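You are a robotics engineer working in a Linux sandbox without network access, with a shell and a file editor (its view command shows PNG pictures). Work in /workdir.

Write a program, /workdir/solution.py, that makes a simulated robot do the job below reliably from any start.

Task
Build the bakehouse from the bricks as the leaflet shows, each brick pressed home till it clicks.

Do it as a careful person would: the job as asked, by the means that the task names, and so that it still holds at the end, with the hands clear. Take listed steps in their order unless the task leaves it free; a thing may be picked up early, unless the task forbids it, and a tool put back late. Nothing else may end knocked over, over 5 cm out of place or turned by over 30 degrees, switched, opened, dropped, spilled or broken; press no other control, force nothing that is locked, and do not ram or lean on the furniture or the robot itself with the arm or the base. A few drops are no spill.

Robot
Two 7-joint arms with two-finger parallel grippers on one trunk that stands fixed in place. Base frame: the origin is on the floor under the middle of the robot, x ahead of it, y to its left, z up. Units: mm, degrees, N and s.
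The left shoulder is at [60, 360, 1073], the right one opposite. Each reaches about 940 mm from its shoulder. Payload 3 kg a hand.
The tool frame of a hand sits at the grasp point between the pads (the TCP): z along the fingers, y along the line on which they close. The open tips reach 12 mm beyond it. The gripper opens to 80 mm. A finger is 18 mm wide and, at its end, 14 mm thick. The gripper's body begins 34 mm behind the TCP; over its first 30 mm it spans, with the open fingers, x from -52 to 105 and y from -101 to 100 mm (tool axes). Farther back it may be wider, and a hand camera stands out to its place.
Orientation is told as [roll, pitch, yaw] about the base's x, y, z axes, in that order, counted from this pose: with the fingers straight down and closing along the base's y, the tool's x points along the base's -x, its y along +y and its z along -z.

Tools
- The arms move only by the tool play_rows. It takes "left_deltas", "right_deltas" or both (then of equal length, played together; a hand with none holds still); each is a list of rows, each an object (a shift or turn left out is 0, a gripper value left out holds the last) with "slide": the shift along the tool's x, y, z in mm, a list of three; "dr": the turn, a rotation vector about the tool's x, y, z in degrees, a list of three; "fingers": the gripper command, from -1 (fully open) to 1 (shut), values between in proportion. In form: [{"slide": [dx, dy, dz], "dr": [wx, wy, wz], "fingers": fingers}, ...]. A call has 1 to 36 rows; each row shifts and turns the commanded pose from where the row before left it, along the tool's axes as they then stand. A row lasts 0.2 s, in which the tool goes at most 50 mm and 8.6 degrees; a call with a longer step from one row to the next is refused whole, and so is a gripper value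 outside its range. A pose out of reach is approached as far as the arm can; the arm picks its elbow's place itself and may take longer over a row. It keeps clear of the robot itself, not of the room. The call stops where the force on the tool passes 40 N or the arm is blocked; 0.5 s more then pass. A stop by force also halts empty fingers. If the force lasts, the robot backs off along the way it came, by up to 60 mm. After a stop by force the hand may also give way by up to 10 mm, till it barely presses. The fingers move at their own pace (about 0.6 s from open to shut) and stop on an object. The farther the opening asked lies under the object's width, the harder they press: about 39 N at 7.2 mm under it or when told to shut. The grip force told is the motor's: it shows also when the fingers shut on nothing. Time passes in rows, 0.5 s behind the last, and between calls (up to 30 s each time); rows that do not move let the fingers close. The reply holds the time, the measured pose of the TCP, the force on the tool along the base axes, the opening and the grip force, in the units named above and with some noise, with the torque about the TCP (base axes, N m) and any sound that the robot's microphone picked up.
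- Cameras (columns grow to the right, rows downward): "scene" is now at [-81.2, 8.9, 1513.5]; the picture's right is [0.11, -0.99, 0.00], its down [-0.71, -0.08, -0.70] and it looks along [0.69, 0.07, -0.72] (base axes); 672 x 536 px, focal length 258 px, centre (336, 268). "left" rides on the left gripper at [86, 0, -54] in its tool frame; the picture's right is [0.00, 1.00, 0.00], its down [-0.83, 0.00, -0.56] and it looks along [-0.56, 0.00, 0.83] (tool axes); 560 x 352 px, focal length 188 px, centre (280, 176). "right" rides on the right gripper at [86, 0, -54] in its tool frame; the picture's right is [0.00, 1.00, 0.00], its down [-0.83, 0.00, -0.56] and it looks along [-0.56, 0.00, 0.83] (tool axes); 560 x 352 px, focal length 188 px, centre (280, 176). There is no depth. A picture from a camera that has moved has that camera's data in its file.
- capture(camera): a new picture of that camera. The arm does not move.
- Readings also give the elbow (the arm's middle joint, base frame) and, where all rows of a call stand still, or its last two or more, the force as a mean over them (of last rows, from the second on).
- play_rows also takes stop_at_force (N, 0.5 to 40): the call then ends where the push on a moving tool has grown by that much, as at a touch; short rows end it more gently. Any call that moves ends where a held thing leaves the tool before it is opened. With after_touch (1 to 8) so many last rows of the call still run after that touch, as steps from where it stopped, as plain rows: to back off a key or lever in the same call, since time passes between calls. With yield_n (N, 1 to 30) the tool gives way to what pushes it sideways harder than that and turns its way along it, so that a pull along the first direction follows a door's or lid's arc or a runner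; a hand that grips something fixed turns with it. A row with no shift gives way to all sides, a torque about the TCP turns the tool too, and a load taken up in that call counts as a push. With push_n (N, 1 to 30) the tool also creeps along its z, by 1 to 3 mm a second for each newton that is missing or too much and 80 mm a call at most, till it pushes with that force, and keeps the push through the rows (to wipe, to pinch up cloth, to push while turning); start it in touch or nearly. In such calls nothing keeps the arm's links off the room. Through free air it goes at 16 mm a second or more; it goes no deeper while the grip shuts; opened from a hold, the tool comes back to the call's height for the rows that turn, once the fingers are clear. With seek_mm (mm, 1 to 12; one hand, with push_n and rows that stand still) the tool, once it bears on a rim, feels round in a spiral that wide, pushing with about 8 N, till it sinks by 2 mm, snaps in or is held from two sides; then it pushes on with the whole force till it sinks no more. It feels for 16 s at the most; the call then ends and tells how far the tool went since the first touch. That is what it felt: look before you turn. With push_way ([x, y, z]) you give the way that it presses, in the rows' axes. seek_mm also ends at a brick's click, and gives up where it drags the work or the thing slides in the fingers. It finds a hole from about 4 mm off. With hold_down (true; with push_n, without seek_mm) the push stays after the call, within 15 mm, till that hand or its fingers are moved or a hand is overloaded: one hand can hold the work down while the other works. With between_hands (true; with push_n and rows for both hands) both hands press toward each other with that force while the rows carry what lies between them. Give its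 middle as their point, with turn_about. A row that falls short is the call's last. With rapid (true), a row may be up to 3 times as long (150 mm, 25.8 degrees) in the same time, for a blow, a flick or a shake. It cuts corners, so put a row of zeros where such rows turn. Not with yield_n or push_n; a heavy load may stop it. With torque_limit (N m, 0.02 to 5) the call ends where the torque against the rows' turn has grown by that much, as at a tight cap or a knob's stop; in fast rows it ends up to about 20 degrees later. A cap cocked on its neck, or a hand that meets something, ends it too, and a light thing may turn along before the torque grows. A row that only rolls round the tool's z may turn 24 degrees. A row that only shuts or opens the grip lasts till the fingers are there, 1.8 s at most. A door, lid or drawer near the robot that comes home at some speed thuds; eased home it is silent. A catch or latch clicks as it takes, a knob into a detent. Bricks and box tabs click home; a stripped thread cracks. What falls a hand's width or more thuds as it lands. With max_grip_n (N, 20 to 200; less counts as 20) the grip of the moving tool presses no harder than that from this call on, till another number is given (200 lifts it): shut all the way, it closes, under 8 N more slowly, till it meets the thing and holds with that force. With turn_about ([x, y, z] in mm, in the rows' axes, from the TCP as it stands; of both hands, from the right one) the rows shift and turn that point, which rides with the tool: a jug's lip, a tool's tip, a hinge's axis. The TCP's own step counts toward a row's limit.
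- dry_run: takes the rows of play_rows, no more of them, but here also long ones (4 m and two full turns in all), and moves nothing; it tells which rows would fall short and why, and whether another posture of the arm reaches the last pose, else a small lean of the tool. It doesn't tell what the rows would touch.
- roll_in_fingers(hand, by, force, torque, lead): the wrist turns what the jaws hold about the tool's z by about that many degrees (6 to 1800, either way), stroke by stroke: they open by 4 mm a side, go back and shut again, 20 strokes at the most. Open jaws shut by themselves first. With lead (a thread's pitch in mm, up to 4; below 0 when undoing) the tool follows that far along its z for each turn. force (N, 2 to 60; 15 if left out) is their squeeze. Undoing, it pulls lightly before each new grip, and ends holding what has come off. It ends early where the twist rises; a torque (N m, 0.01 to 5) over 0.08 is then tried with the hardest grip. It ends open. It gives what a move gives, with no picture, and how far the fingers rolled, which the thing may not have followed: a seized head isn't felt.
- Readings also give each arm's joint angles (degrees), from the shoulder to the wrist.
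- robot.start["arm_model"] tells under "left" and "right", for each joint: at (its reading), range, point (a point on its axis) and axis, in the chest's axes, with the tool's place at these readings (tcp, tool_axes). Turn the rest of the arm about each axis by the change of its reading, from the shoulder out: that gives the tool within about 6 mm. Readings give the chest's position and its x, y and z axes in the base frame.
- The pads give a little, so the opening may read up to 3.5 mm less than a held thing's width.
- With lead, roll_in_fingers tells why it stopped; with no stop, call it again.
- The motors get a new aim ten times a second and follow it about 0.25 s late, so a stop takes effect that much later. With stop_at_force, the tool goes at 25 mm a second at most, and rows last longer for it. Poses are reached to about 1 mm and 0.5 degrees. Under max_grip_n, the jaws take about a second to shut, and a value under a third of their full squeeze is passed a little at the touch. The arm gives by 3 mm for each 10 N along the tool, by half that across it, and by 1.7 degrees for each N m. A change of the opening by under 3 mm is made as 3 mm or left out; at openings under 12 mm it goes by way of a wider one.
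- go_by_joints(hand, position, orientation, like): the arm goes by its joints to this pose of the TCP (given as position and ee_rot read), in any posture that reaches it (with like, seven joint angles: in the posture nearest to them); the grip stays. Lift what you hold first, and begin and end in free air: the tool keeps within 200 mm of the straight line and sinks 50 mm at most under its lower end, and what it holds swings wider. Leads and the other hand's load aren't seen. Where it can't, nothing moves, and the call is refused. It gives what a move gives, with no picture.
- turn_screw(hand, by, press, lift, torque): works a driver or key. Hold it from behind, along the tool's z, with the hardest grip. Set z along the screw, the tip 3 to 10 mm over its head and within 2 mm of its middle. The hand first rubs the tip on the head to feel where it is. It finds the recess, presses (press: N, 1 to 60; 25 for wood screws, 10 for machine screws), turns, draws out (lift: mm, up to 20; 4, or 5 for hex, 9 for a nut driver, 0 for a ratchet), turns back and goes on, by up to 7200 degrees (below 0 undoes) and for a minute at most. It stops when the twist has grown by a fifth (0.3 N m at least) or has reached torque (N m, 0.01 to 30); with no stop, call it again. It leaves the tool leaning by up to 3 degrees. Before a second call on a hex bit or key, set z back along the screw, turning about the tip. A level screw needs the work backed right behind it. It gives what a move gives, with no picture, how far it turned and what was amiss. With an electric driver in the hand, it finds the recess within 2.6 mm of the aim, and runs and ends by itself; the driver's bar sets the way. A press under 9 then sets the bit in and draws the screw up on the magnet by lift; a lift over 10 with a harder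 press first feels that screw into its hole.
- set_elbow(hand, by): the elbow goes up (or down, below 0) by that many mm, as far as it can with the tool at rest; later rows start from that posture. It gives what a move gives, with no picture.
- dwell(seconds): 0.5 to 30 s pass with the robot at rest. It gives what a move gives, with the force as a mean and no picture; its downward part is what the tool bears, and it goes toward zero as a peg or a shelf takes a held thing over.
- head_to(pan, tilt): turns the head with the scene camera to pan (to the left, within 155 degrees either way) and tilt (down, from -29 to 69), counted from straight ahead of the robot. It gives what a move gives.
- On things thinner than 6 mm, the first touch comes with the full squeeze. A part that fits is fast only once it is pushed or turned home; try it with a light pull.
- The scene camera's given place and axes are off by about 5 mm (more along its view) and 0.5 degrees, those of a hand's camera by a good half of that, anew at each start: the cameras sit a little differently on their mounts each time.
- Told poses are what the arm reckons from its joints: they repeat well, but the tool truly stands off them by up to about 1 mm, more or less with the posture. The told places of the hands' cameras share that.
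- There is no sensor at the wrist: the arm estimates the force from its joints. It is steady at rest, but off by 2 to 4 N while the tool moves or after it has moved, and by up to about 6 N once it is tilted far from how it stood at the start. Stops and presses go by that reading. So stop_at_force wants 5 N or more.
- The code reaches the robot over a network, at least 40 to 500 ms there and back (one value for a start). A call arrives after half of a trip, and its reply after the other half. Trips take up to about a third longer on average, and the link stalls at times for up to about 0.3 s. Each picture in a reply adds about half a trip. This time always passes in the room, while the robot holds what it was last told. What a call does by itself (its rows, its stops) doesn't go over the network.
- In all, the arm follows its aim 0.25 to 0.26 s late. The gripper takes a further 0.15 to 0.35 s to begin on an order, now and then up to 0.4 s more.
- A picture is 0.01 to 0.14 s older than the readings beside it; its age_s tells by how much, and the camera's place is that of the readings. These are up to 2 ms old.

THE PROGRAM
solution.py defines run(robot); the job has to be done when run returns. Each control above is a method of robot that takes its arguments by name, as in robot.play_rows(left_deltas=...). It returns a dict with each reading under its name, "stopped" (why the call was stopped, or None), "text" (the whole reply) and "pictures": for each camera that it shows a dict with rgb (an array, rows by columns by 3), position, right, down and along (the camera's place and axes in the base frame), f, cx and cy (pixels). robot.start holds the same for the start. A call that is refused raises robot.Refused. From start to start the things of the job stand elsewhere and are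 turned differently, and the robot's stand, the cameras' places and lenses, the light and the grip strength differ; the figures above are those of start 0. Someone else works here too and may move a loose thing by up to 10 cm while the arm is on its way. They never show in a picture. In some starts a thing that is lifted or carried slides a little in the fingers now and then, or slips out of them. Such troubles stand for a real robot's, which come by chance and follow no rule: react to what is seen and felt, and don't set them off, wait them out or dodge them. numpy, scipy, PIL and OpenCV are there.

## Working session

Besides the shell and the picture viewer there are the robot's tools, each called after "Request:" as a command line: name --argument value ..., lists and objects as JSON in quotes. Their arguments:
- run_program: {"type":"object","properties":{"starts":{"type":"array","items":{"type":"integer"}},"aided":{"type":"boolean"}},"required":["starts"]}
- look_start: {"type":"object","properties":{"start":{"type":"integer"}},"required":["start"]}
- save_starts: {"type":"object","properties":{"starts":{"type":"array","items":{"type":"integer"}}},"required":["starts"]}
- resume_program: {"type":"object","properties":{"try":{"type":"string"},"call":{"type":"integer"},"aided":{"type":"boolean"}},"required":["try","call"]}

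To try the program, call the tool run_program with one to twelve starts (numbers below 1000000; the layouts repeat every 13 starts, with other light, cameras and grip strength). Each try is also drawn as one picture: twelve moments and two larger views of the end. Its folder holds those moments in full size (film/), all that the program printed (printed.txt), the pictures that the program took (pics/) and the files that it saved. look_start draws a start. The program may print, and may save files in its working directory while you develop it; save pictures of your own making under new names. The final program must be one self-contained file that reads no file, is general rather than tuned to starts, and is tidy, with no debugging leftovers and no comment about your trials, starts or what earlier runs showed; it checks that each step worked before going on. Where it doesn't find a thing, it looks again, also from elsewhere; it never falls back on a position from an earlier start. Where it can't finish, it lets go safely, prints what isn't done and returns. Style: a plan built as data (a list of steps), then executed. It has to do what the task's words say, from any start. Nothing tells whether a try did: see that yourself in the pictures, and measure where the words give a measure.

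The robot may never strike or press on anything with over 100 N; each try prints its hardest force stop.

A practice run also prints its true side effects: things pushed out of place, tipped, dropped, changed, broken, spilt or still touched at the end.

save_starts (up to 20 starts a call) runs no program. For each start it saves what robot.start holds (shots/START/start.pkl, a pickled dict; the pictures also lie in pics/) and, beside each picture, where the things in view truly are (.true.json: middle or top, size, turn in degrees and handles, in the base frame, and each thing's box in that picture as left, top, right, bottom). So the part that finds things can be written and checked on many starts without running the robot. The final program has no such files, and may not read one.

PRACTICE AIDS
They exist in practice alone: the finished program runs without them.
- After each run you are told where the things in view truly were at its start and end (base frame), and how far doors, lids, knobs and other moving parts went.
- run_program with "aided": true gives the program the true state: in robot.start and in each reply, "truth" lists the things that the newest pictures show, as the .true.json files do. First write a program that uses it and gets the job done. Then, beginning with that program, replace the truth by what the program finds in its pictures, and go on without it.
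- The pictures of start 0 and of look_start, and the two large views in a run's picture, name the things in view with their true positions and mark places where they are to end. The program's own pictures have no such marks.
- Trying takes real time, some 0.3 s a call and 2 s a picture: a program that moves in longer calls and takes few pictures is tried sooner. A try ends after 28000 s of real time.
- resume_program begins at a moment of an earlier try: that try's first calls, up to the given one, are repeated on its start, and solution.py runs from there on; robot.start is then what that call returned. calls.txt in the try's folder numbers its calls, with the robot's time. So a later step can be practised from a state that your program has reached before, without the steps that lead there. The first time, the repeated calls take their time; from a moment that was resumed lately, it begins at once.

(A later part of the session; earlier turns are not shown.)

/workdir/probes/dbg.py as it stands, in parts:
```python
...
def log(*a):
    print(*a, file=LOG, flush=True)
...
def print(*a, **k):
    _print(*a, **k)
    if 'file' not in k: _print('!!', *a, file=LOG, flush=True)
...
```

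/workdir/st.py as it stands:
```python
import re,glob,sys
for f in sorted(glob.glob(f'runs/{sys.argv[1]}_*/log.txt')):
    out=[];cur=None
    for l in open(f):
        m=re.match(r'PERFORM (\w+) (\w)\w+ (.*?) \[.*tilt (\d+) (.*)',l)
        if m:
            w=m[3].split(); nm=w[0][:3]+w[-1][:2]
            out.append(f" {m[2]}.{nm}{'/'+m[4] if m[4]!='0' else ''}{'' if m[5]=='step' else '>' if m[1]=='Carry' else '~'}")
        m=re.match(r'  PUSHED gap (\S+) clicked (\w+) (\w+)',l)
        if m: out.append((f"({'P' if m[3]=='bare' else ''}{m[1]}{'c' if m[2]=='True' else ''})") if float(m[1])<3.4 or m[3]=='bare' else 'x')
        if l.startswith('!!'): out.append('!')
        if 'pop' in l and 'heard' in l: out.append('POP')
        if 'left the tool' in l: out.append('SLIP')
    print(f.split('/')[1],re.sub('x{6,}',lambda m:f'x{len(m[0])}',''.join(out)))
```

```bash
cd /workdir; python st.py 042; cut -c1-210 runs/042_start225/log.txt | head -120
```

```text
042_start225  r.whibrxxPOPPOP(0.4c)POP! r.whibr(-3.49c)(P0.1)(P0.2)(P0.3)(P0.2)(P0.6)(P0.0)(P0.3)(P0.2)(P0.5) r.yelsl> r.yelsl/15(0.09c)(P0.0)(P0.3)(P0.5)(P0.4)(P0.0)(P0.3)(P0.2)(P0.9)!
STATE c524 built 12 next white round brick
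  look v123 c526 right at [607.9 165.6 810.7] 120 t 1046.3 cpu 1 J [54, 58, -15, 68, 16, 55, -83]
  examine x -> white round brick [610.57 165.84 740.02   0.     0.     0.36] 0.3 
PERFORM Carry right white round brick [610.57 165.84   0.36] tilt 0 step
   play c528 r 9 {'stop_at_force': 7} at [610.2 165.3 758.7] off [ 0.28  0.59 -0.3  -0.2  -0.1  -0.14] F [-2.3, 1.3, 3.1] w 25.0  
   play c529 r 1 {'max_grip_n': 200} at [610.2 165.3 758.7] off [ 0.28  0.59 -0.3  -0.2  -0.1  -0.14] F [-2.1, 1.3, 3.2] w 15.0  
  look v124 c531 right at [609.9 165.1 793.7] 121 t 1053.3 cpu 2 J [52, 61, -14, 66, 15, 55, -83]
  load [-1.   -0.16  0.    0.    0.    0.  ] 0.63
  look v125 c533 right at [ 662.6 -174.8  899.1] 59 t 1057.3 cpu 2 J [49, 31, -34, 108, 23, 48, -56]
  measure green base plate [ 670.17 -197.92  737.91   -0.48    0.35   -1.13] 0.52
  measure green base plate [ 670.18 -197.91  737.91   -0.46    0.34   -1.17] 0.52
  load [-1.35  0.05  0.   -0.    0.   -0.  ] 0.65
  seat: part off [-3.38 -0.16 31.61 -0.1   0.3  -0.23]
   play c535 r 8 {'stop_at_force': 7} at [ 664.3 -170.8  875.1] off [-1.02  0.48 -0.1  -0.2  -0.1   0.13] F [-1.2, 0.4, 3.0] w 15.0  
  look v126 c536 right at [ 664.3 -170.8  875.1] 59 t 1065.7 cpu 8 J [47, 34, -32, 108, 25, 46, -57]
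  measure green base plate [ 670.43 -197.79  738.05   -0.62    0.23   -1.24] 0.55
  measure green base plate [ 670.4  -197.74  738.01   -0.59    0.28   -1.23] 0.55
  load [-0.96  0.03  0.   -0.   -0.   -0.  ] 0.61
  seat: part off [ 1.06  0.29  7.6   0.2  -0.1  -0.07]
  settled [ 0.59 -0.55  0.01 -0.2  -0.3  -0.27]
   bear c542 r 9  at [ 664.7 -169.8  872.5] off [ -3.5   -0.79 -12.     0.14  -0.46   0.23] F [-2.9, 1.8, 22.6] w 14.6  
  RUB
   bear c543 r 6  at [ 664.  -170.6  872.5] off [-1.55  0.48 -2.38 -0.06 -0.06  0.23] F [-0.8, 1.4, 5.3] w 14.6  
   bear c544 r 35  at [ 664.9 -171.2  872.4] off [-1.51 -0.6  -2.27 -0.06 -0.06  0.23] F [0.4, 1.1, 4.7] w 14.6  
   bear c545 r 5  at [ 664.6 -171.1  872.3] off [-2.35 -1.35 -7.9   0.04 -0.16  0.23] F [-0.1, 0.3, 13.5] w 14.6  
   bear c546 r 6  at [ 664.5 -171.2  872.4] off [-0.91  0.2  -0.06 -0.16  0.04  0.23] F [-0.3, 1.4, 1.2] w 14.6  
  PUSHED gap 4.9 clicked False white round brick tool off home [-0.79 -0.16 -4.9   0.2   0.3   0.27]
  on studs False
  look v127 c549 right at [ 663.7 -172.   900.7] 59 t 1095.7 cpu 13 J [47, 31, -33, 108, 22, 48, -56]
  measure green base plate [ 666.56 -202.43  737.53   -0.63    0.36   -1.05] 0.57
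  measure green base plate None
  load [-0.72 -0.3  -0.    0.    0.   -0.  ] 0.7
  seat: part off [ 4.79 -1.15 32.5   0.4  -0.   -0.04]
   play c551 r 8 {'stop_at_force': 7} at [ 659.8 -175.7  876. ] off [ 0.39  0.14 -0.3   0.   -0.3   0.05] F [-0.7, 2.9, 0.8] w 14.6  
  look v128 c552 right at [ 659.8 -175.7  876. ] 59 t 1103.8 cpu 19 J [48, 33, -33, 109, 25, 45, -58]
  measure green base plate [ 666.4  -202.13  738.06   -0.61    0.29   -1.02] 0.56
  measure green base plate [ 666.37 -202.12  738.18   -0.55    0.27   -1.05] 0.55
  load [-0.49 -0.23 -0.    0.    0.    0.  ] 0.63
  seat: part off [ 0.05  0.56  7.79 -0.   -0.3  -0.05]
  settled [ 0.08 -0.52  0.4   0.1   0.1   0.05]
   bear c558 r 9  at [ 660.8 -174.9  872.1] off [ -2.14  -1.31 -11.45   0.46  -0.72   0.01] F [-0.7, 2.1, 21.1] w 14.6  
  RUB
   bear c559 r 6  at [ 660.8 -175.3  872.2] off [-0.91 -0.5  -3.05  0.16 -0.52  0.01] F [-0.7, 2.7, 6.3] w 14.6  
   bear c560 r 35  at [ 661.  -176.   872.1] off [-0.41 -1.03 -2.95  0.26 -0.42  0.01] F [1.2, 1.2, 6.1] w 14.6  
   bear c561 r 5  at [ 660.8 -176.   872.1] off [-1.2  -1.89 -8.56  0.46 -0.62  0.01] F [1.8, 1.4, 16.9] w 14.6  
   bear c562 r 6  at [ 660.4 -176.1  872.1] off [ 0.36 -0.13 -0.55  0.16 -0.32  0.01] F [1.1, 2.2, 3.1] w 14.6  
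  PUSHED gap 3.9 clicked False white round brick tool off home [ 0.08 -0.17 -3.9  -0.   -0.1  -0.05]
  on studs False
  look v129 c565 right at [ 658.8 -177.4  899.9] 59 t 1134.0 cpu 25 J [48, 30, -34, 109, 23, 47, -57]
  measure green base plate [ 665.83 -203.17  737.73   -0.55    0.37   -0.99] 0.54
  measure green base plate [ 665.8  -203.11  737.52   -0.63    0.45   -0.92] 0.54
  load [-0.67 -0.13  0.    0.    0.   -0.  ] 0.77
  seat: part off [-1.65  0.3  32.    0.1  -0.1  -0.08]
   play c567 r 8 {'stop_at_force': 7} at [ 659.6 -175.8  874.8] off [-0.1   0.4   0.6  -0.1  -0.1   0.08] F [-1.3, 3.7, 2.6] w 14.6  
  look v130 c568 right at [ 659.6 -175.8  874.8] 59 t 1142.0 cpu 30 J [47, 33, -32, 109, 24, 45, -58]
  measure green base plate [ 666.01 -203.17  738.06   -0.53    0.24   -1.03] 0.56
  measure green base plate [ 665.99 -203.21  738.06   -0.56    0.26   -1.03] 0.56
  load [-0.3  -0.01  0.    0.   -0.    0.  ] 0.67
  seat: part off [ 0.56  0.3   6.9   0.1  -0.1   0.03]
  settled [-0.42 -0.32  0.3  -0.1   0.    0.13]
   bear c574 r 9  at [ 659.  -177.5  869.2] off [-1.63 -1.38 -8.31  0.5  -0.44 -0.05] F [-2.6, 0.2, 15.0] w 14.6  
   bear c575 r 5  at [ 658.5 -177.5  868. ] off [ -2.41  -2.13 -13.18   0.7   -0.74   0.05] F [-4.6, -0.5, 24.8] w 14.6  ['heard: click, pop']
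   bear c576 r 8  at [ 658.7 -177.6  868.3] off [-0.09  0.27 -0.33  0.3  -0.04 -0.05] F [-3.1, 0.8, 0.7] w 14.6  ['heard: pop']
  PUSHED gap 0.4 clicked True white round brick tool off home [ 1.48  0.11 -0.4  -0.   -0.1  -0.13]
  look v131 c577 right at [ 658.7 -177.6  868.3] 59 t 1162.0 cpu 37 J [47, 33, -32, 110, 25, 44, -58]
  measure green base plate [ 665.93 -202.8   738.33   -1.4     0.34   -1.01] 0.57
  measure green base plate [ 665.86 -202.76  738.38   -1.33    0.43   -0.92] 0.56
  on studs False
   play c578 r 1  at [ 658.7 -177.5  875.4] off [-0.17  0.32  0.67  0.2  -0.04 -0.05] F [-3.9, 0.4, -3.4] w 14.6  ['heard: pop, pop, pop']
!! Trying again, since the white round brick doesn't go onto its studs.
   play c580 r 22  at [ 643.9 -181.6  914.6] off [ 0.56 -0.74  0.15 -0.27  0.1   0.1 ] F [-1.0, -0.9, 0.5] w 14.6  ['heard: click']
  look v132 c581 right at [ 643.9 -181.6  914.6] -163 t 1175.9 cpu 44 J [19, 19, -8, 134, -33, -9, -150]
  look v133 c583 right at [615.7 166.7 789.2] 31 t 1183.5 cpu 45 J [64, 68, -35, 63, 37, 60, -2]
   play c584 r 10 {'stop_at_force': 7} at [616.9 166.1 759.6] off [-0.71 -0.22 -1.99  0.2  -0.1   0.56] F [-2.9, -0.5, 1.2] w 14.6 stopped in row 10 (right hand): the force on the tool changed by as mu 
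   play c585 r 1 {'max_grip_n': 20} at [616.5 165.8 759.6] off [ 0.5  -0.06 -0.    0.    0.   -0.  ] F [-2.7, 0.4, 1.7] w 15.0  
   play c586 r 1 {'max_grip_n': 20} at [616.5 165.8 759.6] off [ 0.5  -0.06 -0.    0.    0.   -0.  ] F [-2.7, 0.3, 1.6] w 24.8  
   play c588 r 1 {'max_grip_n': 20} at [616.1 165.3 804.4] off [ 1.09 -0.3   0.2  -0.    0.    0.  ] F [-2.4, 0.9, -0.8] w 24.8  
   play c589 r 1 {'max_grip_n': 200} at [616.1 165.3 804.4] off [ 1.09 -0.3   0.2  -0.    0.    0.  ] F [-2.4, 1.0, -0.8] w 33.0  
  look v134 c592 right at [587.8 138.2 914.7] -136 t 1199.5 cpu 45 J [38, 33, 4, 110, -13, 2, -170]
  look v135 c594 right at [ 650.9 -207.8  939. ] -166 t 1203.0 cpu 45 J [12, 16, 0, 136, -14, -6, -168]
  measure green base plate [ 680.96 -190.1   736.38   -1.31   -1.07   82.14] 0.61
  measure green base plate None
MAP 739.4 [('yellow slope', [686.0, -347.0], 0.93, 1), ('red slope', [642.0, -281.0], 0.24, 0), ('white round brick', [615.0, 165.0], 0.91, 1)]
  look v136 c596 right at [ 648.8 -200.   939. ] -165 t 1210.3 cpu 51 J [12, 16, 1, 136, -15, -6, -168]
  measure green base plate [ 680.73 -189.72  738.23   -0.98   -0.77   81.94] 0.62
  measure green base plate None
   play c598 l 24  at [752.4 398.4 915.9] off [ 2.8  -0.46  0.13  0.15  0.1   0.36] F [-0.6, 2.2, 3.4] w 0.0  
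  look v137 c600 left at [749.5 397.5 914. ] -176 t 1229.1 cpu 56 J [-14, 29, 6, 117, -35, -1, -150]
  look v138 c602 left at [750.6 227.3 914.2] 170 t 1231.9 cpu 56 J [-1, 31, 8, 114, -35, 1, -151]
  look v139 c604 left at [753.8  56.4 915.2] 156 t 1234.8 cpu 57 J [9, 39, 14, 101, -35, 8, -154]
  look v140 c607 right at [ 750.2 -398.1  913.4] 177 t 1246.6 cpu 57 J [-6, 29, 1, 118, -11, -2, -171]
  look v141 c609 right at [ 751.1 -227.7  912.7] -169 t 1249.3 cpu 57 J [8, 30, 2, 116, -10, 0, -172]
  look v142 c611 right at [753.9 -56.3 913.4] -156 t 1252.0 cpu 57 J [19, 37, 4, 102, -11, 6, -172]
STATE c611 built 12 next white round brick
  look v143 c614 left at [689.8 443.9 914. ] -172 t 1263.7 cpu 58 J [-9, 22, -3, 129, -26, -8, -156]
  look v144 c616 left at [690.1 274.5 914. ] 172 t 1266.4 cpu 58 J [6, 22, -3, 129, -31, -7, -153]
  look v145 c618 left at [693.2 103.5 914.4] 158 t 1269.2 cpu 58 J [15, 28, 3, 119, -27, -3, -157]
  look v146 c621 right at [ 690.9 -445.   914. ] 172 t 1280.8 cpu 59 J [-7, 22, -1, 130, -4, -8, -176]
  look v147 c623 right at [ 690.7 -275.6  913.1] -172 t 1283.8 cpu 59 J [8, 22, -1, 130, -9, -7, -172]
  look v148 c625 right at [ 693.5 -104.9  912.9] -158 t 1286.5 cpu 59 J [19, 28, 1, 120, -14, -2, -168]
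  look v149 c627 right at [617.8 164.5 811.7] 90 t 1292.2 cpu 60 J [59, 63, -26, 64, 27, 59, -58]
  examine x -> white round brick [616.58 166.66 739.11   0.     0.    -9.37] 0.34 
PERFORM Carry right white round brick [616.58 166.66  -9.37] tilt 0 step
   play c629 r 8 {'stop_at_force': 7} at [616.  166.7 758.8] off [ 0.06  0.58 -0.4  -0.2   0.1  -0.17] F [-0.5, 3.0, 2.4] w 25.0  
   play c630 r 1 {'max_grip_n': 200} at [616.  166.7 758.9] off [ 0.06  0.58 -0.5  -0.2   0.1  -0.07] F [-0.4, 3.0, 2.6] w 14.8  
  look v150 c632 right at [615.6 166.6 794.1] 81 t 1299.4 cpu 60 J [60, 65, -27, 63, 29, 59, -49]
  load [-1.92 -0.11  0.    0.    0.    0.  ] 0.59
  look v151 c634 right at [ 655.3 -192.9  900.4] 52 t 1303.5 cpu 61 J [56, 33, -44, 110, 30, 49, -55]
  measure green base plate [ 678.63 -188.34  738.1     0.43    0.25   82.02] 0.41
  measure green base plate [ 678.9  -188.05  737.92    0.39    0.08   82.1 ] 0.41
  load [ 1.29 -0.07 -3.61 -0.    0.    0.  ] 0.68
  seat: part off [ 1.92 -0.01 29.09  0.2   0.1  -0.4 ]
   play c636 r 8 {'stop_at_force': 7} at [ 653.5 -193.8  879.3] off [-0.14  0.79 -0.49  0.1  -0.2  -0.1 ] F [-1.8, 1.7, 0.8] w 14.6  
  look v152 c637 right at [ 653.5 -193.8  879.3] 52 t 1311.9 cpu 66 J [55, 34, -42, 111, 31, 46, -57]
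  measure green base plate [ 679.09 -188.57  738.08    0.19    0.46   81.92] 0.43
  measure green base plate [ 679.15 -188.42  737.87    0.21    0.48   81.94] 0.43
  load [ 0.18 -0.1  -2.89 -0.    0.   -0.  ] 0.57
  seat: part off [-1.58  0.51  8.71 -0.1  -0.2   0.26]
  settled [-0.09  0.    0.21 -0.1   0.    0.06]
   bear c641 r 9  at [ 655.2 -192.6  873.6] off [ -1.89  -0.92 -10.68   0.3   -0.5   -0.23] F [-2.3, 3.7, 21.9] w 14.6  
```

```bash
cd /workdir; cat > t45.py <<'EOF'
import re,glob,numpy as np
np.set_printoptions(precision=2,suppress=True,linewidth=200)
def nums(s): return np.array([float(x) for x in re.findall(r'-?\d+\.?\d*',s)])
for f in sorted(glob.glob('runs/03[1-8]_*/log.txt')+glob.glob('runs/04*/log.txt')):
    table=None; cur=None; meas=[]; first=None
    for l in open(f):
        if l.startswith('MAP'): table=float(l.split()[1])
        if l.startswith('PERFORM'): cur='round' in l and l.strip().endswith('step'); first=None; tilt=l.split('tilt')[1].split()[0]
        if not cur: continue
        if l.startswith('  look'): meas=[]; side=l.split()[3][0]
        if l.startswith('  measure') and 'None' not in l: meas.append(nums(l.split('plate')[1]))
        if l.startswith('  load'):
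            load=nums(l)[:3]
            if first is None: first=load
            if meas: m=min(meas,key=lambda m:m[-1])
        if l.startswith('  settled'): st=nums(l)[:2]
        if l.startswith('  PUSHED') and 'bare' not in l:
            gap=float(l.split()[2]); off=nums(l.split('home')[1])[:2]
            print(f.split('/')[1],side,tilt.rjust(2),'dz %5.1f'%(m[2]-(table or 739.4)),'tilt',m[3:5],'first',first,'load',load,'settled',st,'gap',gap,l.split()[4][0],'off',off)
EOF
python t45.py; grep -n "PRESS" runs/042_start225/log.txt
```

```text
031_start100 r  0 dz   1.1 tilt [ 0.12 -0.19] first [ 1.2  -0.07 -0.  ] load [ 0.94 -0.02 -0.  ] settled [ 0.23 -0.2 ] gap -0.6 T off [-0.   -0.47]
031_start101 r  0 dz  -0.2 tilt [-0.55  0.35] first [ 0.07 -0.22  0.  ] load [-0.12 -0.25  0.  ] settled [0.08 0.24] gap 0.2 T off [-0.08 -0.24]
031_start102 l  0 dz  -0.8 tilt [-0.12 -0.  ] first [ 1.44  0.31 -0.  ] load [1.22 0.35 0.  ] settled [-0.04 -0.1 ] gap -0.1 T off [0.48 0.02]
031_start103 l  0 dz  -1.9 tilt [0.46 0.33] first [-0.71 -0.28 -0.  ] load [-0.6  -0.08  0.  ] settled [ 0.35 -0.09] gap 0.0 T off [ 0.07 -0.25]
031_start104 l  0 dz   0.0 tilt [ 0.2  -0.01] first [1.65 0.15 0.  ] load [1.32 0.22 0.  ] settled [0.17 0.09] gap 0.0 T off [-1.06 -0.  ]
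031_start105 l  0 dz  -1.0 tilt [0.38 0.28] first [-0.41 -0.06  0.  ] load [-0.44 -0.01 -0.  ] settled [-0.12  0.2 ] gap -0.2 T off [0.   0.08]
031_start106 l  0 dz  -0.8 tilt [0.54 0.16] first [ 0.46 -0.14  0.  ] load [ 0.4  -0.25 -0.  ] settled [-1.25 -0.53] gap -0.1 T off [0.45 0.13]
031_start107 l  0 dz  -0.1 tilt [0.25 0.06] first [ 2.12 -0.07  0.  ] load [ 1.81 -0.07  0.  ] settled [-0.6  -0.08] gap 0.1 T off [ 0.41 -0.22]
034_start201 l  0 dz  -1.4 tilt [0.4  0.17] first [-0.33  0.12 -0.  ] load [-0.35 -0.1   0.  ] settled [ 0.02 -0.09] gap 0.3 T off [0.32 0.38]
034_start202 l  0 dz  -0.1 tilt [0.04 0.03] first [0.2  0.07 0.  ] load [0.12 0.05 0.  ] settled [ 0.27 -0.07] gap -0.1 T off [-0.03 -0.2 ]
034_start203 l 15 dz  -0.8 tilt [0.52 0.12] first [ 0.52 -0.27  0.  ] load [ 0.37 -0.15 -0.  ] settled [0.05 0.16] gap -1.4 F off [ 0.24 -1.19]
034_start204 r  0 dz  -0.5 tilt [0.12 0.3 ] first [ 0.08  0.01 -0.  ] load [-0.76 -0.02 -0.  ] settled [0.15 0.18] gap 0.0 F off [-0.04  0.22]
034_start205 r  0 dz   0.1 tilt [-0.27  0.17] first [-0.19 -0.32  0.  ] load [-0.22 -0.19  0.  ] settled [-0.04  0.22] gap -0.3 T off [ 0.18 -0.4 ]
034_start206 l  0 dz  -1.3 tilt [0.71 0.29] first [ 1.18 -0.12 -0.  ] load [ 0.84 -0.31  0.  ] settled [-0.05 -0.04] gap 0.2 T off [ 0.27 -0.  ]
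034_start207 l  0 dz  -0.6 tilt [0.16 0.32] first [1.1  0.06 0.  ] load [0.93 0.05 0.  ] settled [-0.57  0.24] gap 0.2 T off [ 0.04 -0.53]
034_start208 l  0 dz   0.2 tilt [ 0.32 -0.38] first [ 1.8  -0.11  0.  ] load [ 1.7  -0.12 -0.  ] settled [-0.11 -0.2 ] gap -0.0 T off [0.9 0.1]
034_start209 l  0 dz  -0.4 tilt [0.17 0.3 ] first [0.21 0.12 0.  ] load [-0.01  0.07 -0.  ] settled [-0.5   0.16] gap 0.0 T off [-0.45  0.47]
034_start211 l  0 dz   0.1 tilt [ 0.44 -0.06] first [ 0.81 -0.02  0.  ] load [ 0.44 -0.12  0.  ] settled [-0.19 -0.1 ] gap 0.0 T off [0.   0.35]
035_start200 l  0 dz   0.3 tilt [0.5  0.52] first [ 1.85 -0.08 -0.  ] load [ 1.58  0.04 -0.  ] settled [ 0.1  -0.39] gap -0.5 T off [ 0.04 -0.19]
036_start204 r  0 dz  -0.7 tilt [-0.09  0.09] first [-0.07  0.14  0.  ] load [-0.66  0.19  0.  ] settled [ 0.02 -0.07] gap -2.1 F off [-0.31 -0.23]
036_start210 l  0 dz  -0.1 tilt [0.33 0.2 ] first [ 1.03 -0.29  0.  ] load [ 0.91 -0.32  0.  ] settled [0.23 0.69] gap -0.1 T off [-0.11  0.11]
036_start212 r  0 dz  -0.4 tilt [-0.29  0.6 ] first [ 0.19 -0.25  0.  ] load [-0.02 -0.1   0.  ] settled [-0.2  -0.47] gap -1.5 T off [ 0.75 -0.35]
036_start213 l  0 dz  -0.1 tilt [ 0.49 -0.02] first [ 1.32 -0.16  0.  ] load [ 0.84 -0.2  -0.  ] settled [0.16 0.02] gap 0.3 T off [ 0.07 -0.18]
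036_start214 l  0 dz  -1.8 tilt [ 0.57 -0.03] first [ 0.32 -0.13  0.  ] load [ 0.49 -0.22  0.  ] settled [ 0.03 -0.06] gap -0.2 T off [-0.02 -0.76]
036_start215 l  0 dz  -0.5 tilt [0.64 0.41] first [ 0.93  0.05 -0.  ] load [ 0.84  0.01 -0.  ] settled [-0.41 -0.69] gap 0.2 T off [0.44 0.33]
036_start216 l 15 dz   0.2 tilt [0.59 0.18] first [ 1.16 -0.29 -0.  ] load [ 1.27 -0.32 -0.  ] settled [ 0.18 -0.03] gap 0.2 T off [0.05 0.14]
036_start217 r  0 dz   0.4 tilt [-0.29  0.03] first [-0.96 -0.07 -0.  ] load [-1.06 -0.02  0.  ] settled [0.59 0.55] gap 0.1 T off [-0.27 -0.61]
036_start218 r  0 dz  -1.1 tilt [-0.34 -0.02] first [ 1.07 -0.03  0.  ] load [ 1.84 -0.04 -2.42] settled [0.19 0.02] gap -2.22 T off [-0.14 -0.15]
036_start219 l  0 dz  -1.3 tilt [0.41 0.1 ] first [ 0.14 -0.11 -0.  ] load [ 0.26 -0.13 -0.  ] settled [ 0.7  -0.13] gap -0.1 T off [-0.2  -0.14]
036_start220 l  0 dz  -1.8 tilt [0.78 0.48] first [ 1.67 -0.15 -2.25] load [-0.37 -0.21  0.  ] settled [-0.28  0.09] gap -0.1 T off [ 0.28 -0.45]
036_start221 l  0 dz   0.4 tilt [ 0.33 -0.14] first [ 2.16 -0.28 -0.  ] load [ 1.75 -0.09 -0.  ] settled [ 0.21 -0.28] gap 0.0 T off [-0.07 -0.34]
037_start213 l  0 dz   1.6 tilt [ 0.47 -0.03] first [ 1.86 -0.01  0.  ] load [ 1.24 -0.23  0.  ] settled [-0.02  0.88] gap 0.2 T off [ 0.   -0.78]
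038_start222 l  0 dz   0.1 tilt [0.25 0.29] first [ 0.78 -0.08 -0.  ] load [-2.27  0.08 -0.  ] settled [ 0.38 -0.74] gap -6.1 F off [-0.06  0.21]
038_start222 l  0 dz   0.1 tilt [0.17 0.31] first [ 0.78 -0.08 -0.  ] load [-2.3  -0.09 -0.  ] settled [-0.29  0.02] gap -5.7 F off [-0.52 -0.96]
038_start222 l  0 dz   0.1 tilt [0.25 0.4 ] first [ 0.78 -0.08 -0.  ] load [-2.35 -0.07  0.  ] settled [-0.32 -0.18] gap -5.2 F off [-0.72  0.61]
038_start222 l  0 dz   0.1 tilt [0.32 0.42] first [ 1.76  0.1  -0.  ] load [ 1.43  0.12 -0.  ] settled [-0.08  0.49] gap 0.2 T off [ 0.16 -0.68]
038_start223 l  0 dz  -0.0 tilt [0.27 0.38] first [2.04 0.08 0.  ] load [ 1.7   0.06 -0.  ] settled [-0.16  0.49] gap -0.7 T off [-0.33  0.31]
038_start224 l  0 dz   0.8 tilt [ 0.49 -0.02] first [ 1.31  0.12 -0.  ] load [1.04 0.01 0.  ] settled [-0.2   0.22] gap 0.1 T off [ 0.03 -0.08]
038_start225 r  0 dz  -1.5 tilt [-0.65  0.3 ] first [-0.2  -0.18  0.  ] load [-0.2  -0.03  0.  ] settled [-0.17  0.1 ] gap 3.9 F off [ 0.98 -0.49]
038_start225 r  0 dz  -1.6 tilt [-0.79  0.4 ] first [-0.2  -0.18  0.  ] load [ 0.24 -0.07  0.  ] settled [0.29 0.6 ] gap -4.2 F off [0.01 0.27]
038_start225 r  0 dz  -1.6 tilt [-0.67  0.3 ] first [-0.2  -0.18  0.  ] load [ 4.38 -0.05 -3.61] settled [ 0.05 -0.07] gap 2.39 F off [-0.61  1.9 ]
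038_start226 l  0 dz   0.0 tilt [0.39 0.22] first [ 1.91 -0.18 -0.  ] load [ 1.75 -0.18 -0.  ] settled [-0.33  0.12] gap -0.1 T off [ 0.4  -0.52]
038_start227 l  0 dz  -1.3 tilt [ 0.45 -0.05] first [ 1.25 -0.39  0.  ] load [ 0.96 -0.33  0.  ] settled [-0.15  0.33] gap -0.1 T off [-0.06  0.13]
038_start228 l  0 dz  -0.8 tilt [0.87 0.17] first [ 1.62 -0.19 -0.  ] load [ 1.48 -0.22 -0.  ] settled [-0.14 -0.06] gap -0.0 T off [-0.33 -0.12]
038_start229 l 15 dz  -0.8 tilt [0.77 0.09] first [ 0.89 -0.2   0.  ] load [ 0.64 -0.28  0.  ] settled [ 0.23 -0.22] gap -3.3 T off [-0.38  0.08]
038_start230 r  0 dz   0.3 tilt [-0.17 -0.06] first [-0.73  0.07  0.  ] load [-0.9   0.09  0.  ] settled [0.12 0.17] gap -0.0 T off [0.03 0.09]
038_start231 r  0 dz  -0.9 tilt [-0.34  0.2 ] first [-1.54 -0.04  0.  ] load [-1.27 -0.08 -0.  ] settled [-0.08  0.12] gap 0.2 T off [0.13 0.59]
038_start233 l  0 dz  -2.5 tilt [0.7  0.22] first [ 0.7  -0.47  0.  ] load [ 0.65 -0.01 -0.  ] settled [-0.12 -0.08] gap 0.2 T off [ 0.65 -0.27]
042_start225 r  0 dz  -1.4 tilt [-0.62  0.23] first [-1.   -0.16  0.  ] load [-0.96  0.03  0.  ] settled [ 0.59 -0.55] gap 4.9 F off [-0.79 -0.16]
042_start225 r  0 dz  -1.2 tilt [-0.55  0.27] first [-1.   -0.16  0.  ] load [-0.49 -0.23 -0.  ] settled [ 0.08 -0.52] gap 3.9 F off [ 0.08 -0.17]
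042_start225 r  0 dz  -1.3 tilt [-0.53  0.24] first [-1.   -0.16  0.  ] load [-0.3  -0.01  0.  ] settled [-0.42 -0.32] gap 0.4 T off [1.48 0.11]
042_start225 r  0 dz  -1.3 tilt [0.19 0.46] first [-1.92 -0.11  0.  ] load [ 0.18 -0.1  -2.89] settled [-0.09  0.  ] gap -3.49 T off [-0.32 -0.19]
127: PRESS right [ -8.   24.  144.7]
137: PRESS right [ -8.   24.  144.7]
147: PRESS right [ 64.  -32.   42.3]
157: PRESS right [38.  16.  96.9]
167: PRESS right [-70.   16.   96.9]
177: PRESS right [ -8.   24.  144.7]
187: PRESS right [ 64.  -32.   42.3]
197: PRESS right [38.  16.  96.9]
207: PRESS right [-70.   16.   96.9]
254: PRESS right [ 58.7 -32.   61.5]
264: PRESS right [ -8.   24.  144.7]
274: PRESS right [38.  16.  96.9]
284: PRESS right [-70.   16.   96.9]
294: PRESS right [ 58.7 -32.   61.5]
304: PRESS right [ -8.   24.  144.7]
314: PRESS right [38.  16.  96.9]
324: PRESS right [-70.   16.   96.9]
```

```bash
cd /workdir; cat seatdata.py | head -60; python - <<'EOF'
import glob,pickle,re
for d in sorted(glob.glob('runs/*_start*')):
    vs=sorted(glob.glob(d+'/v*.pkl'))
    if not vs: continue
    v=pickle.load(open(vs[len(vs)//2],'rb'))
    if v.get('truth'): print(d,len(vs),end='; '); last=v
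print(); print(last['truth'][:2])
EOF
```

```text
from dev import *
import re
KN={k.name:k for k in KINDS}
def tparts(d): return [(TN[t['name']],t) for t in d['truth'] if t['name'] in TN and 'centre' in t]
def true_house(d):
    ps=tparts(d); b=[t for k,t in ps if k is BASE]
    if not b: return None
    b=b[0]; yaw=min((b['yaw'],b['yaw']+180),key=lambda y:abs(wrap(y-yaw_of(d['base']))))
    at=flat(*b['centre'][:2],740,yaw); A=[np.zeros(2)];B=[np.array(b['centre'][:2])]
    for st in PLAN[:d['built']]:
        p=(at@st.at)[:3,3]+(0,0,(st.kind.height+4.2)/2)
        c=[t for k,t in ps if k is st.kind and norm(np.array(t['centre'])-p)<3]
        if c: A.append(st.at[:2,3]);B.append(np.array(c[0]['centre'][:2]))
    A=np.c_[np.array(A),np.zeros(len(A))];B=np.array(B)
    r=least_squares(lambda v:np.r_[(carry(flat(v[0],v[1],0,v[2]),A)[:,:2]-B).ravel(),v[2]-yaw],[*b['centre'][:2],yaw])
    return flat(r.x[0],r.x[1],740,r.x[2])
def cases(runs):
    for f in sorted(sum((glob.glob(f'runs/{r:03d}_*/log.txt') for r in runs),[])):
        last=None;looks=[];fresh=False
        for l in open(f):
            m=re.match(r'  look v(\d+)',l)
            if m: looks.append(int(m[1]));fresh=True
            if l.startswith('PERFORM'): first=len(looks)
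            if l.startswith('  settled') and fresh:
                fresh=False
                yield f[:-8],looks[first-1],looks[first],looks[-2],looks[-1]
def ld(folder,n):
    d=pickle.load(open(f'{folder}/v{n:03d}.pkl','rb')); return View(d['pic'],d['mount'],d['width']),d
def true_part(d):
    kind=KN[d['load'][0]]; p=(d['tool']@d['load'][1])[:3,3]+(0,0,(kind.height+4.2)/2)
    c=[t for k,t in tparts(d) if k is kind and norm(np.array(t['centre'])-p)<9]
    return c[0] if c else None
runs/011_start15 20; runs/011_start3 20; runs/011_start36 19; runs/013_start9 23; runs/014_start9 42; runs/016_start9 63; runs/017_start1 29; runs/017_start9 142; runs/023_start0 45; runs/024_start0 141; runs/024_start1 86; runs/024_start10 286; runs/024_start11 279; runs/024_start12 91; runs/024_start2 221; runs/024_start3 96; runs/024_start4 115; runs/024_start5 126; runs/024_start6 89; runs/024_start7 164; runs/024_start8 129; runs/025_start3 93; runs/026_start13 96; runs/026_start14 105; runs/026_start18 92; runs/026_start19 104; runs/026_start21 99; runs/026_start22 132; runs/026_start23 120; runs/026_start24 100; runs/026_start25 103; runs/026_start28 88; runs/026_start30 101; runs/026_start33 112; runs/029_start23 62; runs/031_start100 89; runs/031_start101 96; runs/031_start102 86; runs/031_start103 96; runs/031_start104 93; runs/031_start105 106; runs/031_start106 91; runs/031_start107 95; runs/032_start102 146; runs/033_start106 313; 
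[{'name': 'green base plate', 'centre': [670.0, -98.0, 745.0], 'size': [160.0, 96.0, 11.0], 'yaw': 90.0, 'tilt': 0, 'foot_top_z': [740.0, 751.0]}, {'name': 'orange two-by-two building plate', 'centre': [686.0, -82.0, 752.0], 'size': [32.0, 32.0, 11.0], 'yaw': 0.0, 'tilt': 0, 'foot_top_z': [746.0, 757.0]}]
```

```bash
cd /workdir; cat > t46.py <<'EOF'
import re,glob,numpy as np,collections
np.set_printoptions(precision=2,suppress=True,linewidth=200)
def nums(s): return np.array([float(x) for x in re.findall(r'-?\d+\.?\d*',s)])
D=collections.defaultdict(list)
for f in sorted(glob.glob('runs/03[1-8]_*/log.txt')):
    cur=None
    for l in open(f):
        if l.startswith('PERFORM'):
            m=re.match(r'PERFORM Carry (\w)\w+ (.*?) \[.*tilt (\d+) step',l); cur=m and m[3]=='0' and (m[2],m[1]); first=None
        if not cur: continue
        if l.startswith('  load'):
            load=nums(l)[:3]
            if first is None: first=load
        if l.startswith('  PUSHED') and 'bare' not in l:
            gap=float(l.split()[2]); off=nums(l.split('home')[1])[:2]
            if abs(load[2])<0.1: D[cur].append((first[0],load[0],off[0],off[1],gap>3.4))
            cur=None
for k in sorted(D):
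    a=np.array(D[k]); print(k,len(a),'first %.2f load %.2f sd %.2f  off %.2f %.2f  fails %d'%(a[:,0].mean(),a[:,1].mean(),a[:,1].std(),a[:,2].mean(),a[:,3].mean(),a[:,4].sum()))
EOF
python t46.py
```

```text
('black brick', 'l') 4 first 0.39 load 0.04 sd 0.37  off -0.07 0.14  fails 0
('black brick', 'r') 30 first -0.05 load -0.33 sd 0.72  off 0.14 0.02  fails 0
('grey brick', 'l') 12 first 0.89 load 0.40 sd 0.65  off -0.11 -0.12  fails 1
('grey brick', 'r') 55 first 0.52 load 0.18 sd 0.62  off -0.18 -0.04  fails 7
('long brown plate', 'l') 38 first 0.14 load 0.11 sd 0.70  off -0.32 -0.07  fails 0
('long brown plate', 'r') 2 first 0.09 load 0.05 sd 0.01  off -0.41 0.00  fails 0
('orange plate', 'l') 38 first 0.91 load -0.03 sd 1.33  off -0.08 -0.05  fails 2
('orange plate', 'r') 6 first 1.20 load 0.19 sd 0.30  off 0.30 -0.32  fails 0
('red brick', 'l') 2 first -0.25 load -0.99 sd 0.02  off -0.13 -0.27  fails 0
('red brick', 'r') 33 first 0.53 load -0.12 sd 0.59  off -0.04 -0.24  fails 1
('red slope', 'l') 18 first 0.07 load 0.33 sd 0.61  off -0.32 -0.02  fails 0
('red slope', 'r') 65 first -0.09 load 0.04 sd 0.46  off -0.03 -0.08  fails 0
('white arch', 'l') 27 first 0.08 load -0.14 sd 0.49  off -0.23 -0.01  fails 0
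('white arch', 'r') 14 first -0.12 load -0.24 sd 0.35  off -0.09 -0.21  fails 1
('white brick', 'l') 39 first -0.07 load -0.27 sd 0.54  off -0.09 -0.04  fails 1
('white brick', 'r') 41 first 0.10 load 0.12 sd 0.49  off -0.08 -0.25  fails 0
('white round brick', 'l') 30 first 1.07 load 0.72 sd 0.89  off 0.08 -0.10  fails 0
('white round brick', 'r') 10 first -0.22 load -0.43 sd 0.61  off 0.14 -0.19  fails 1
```

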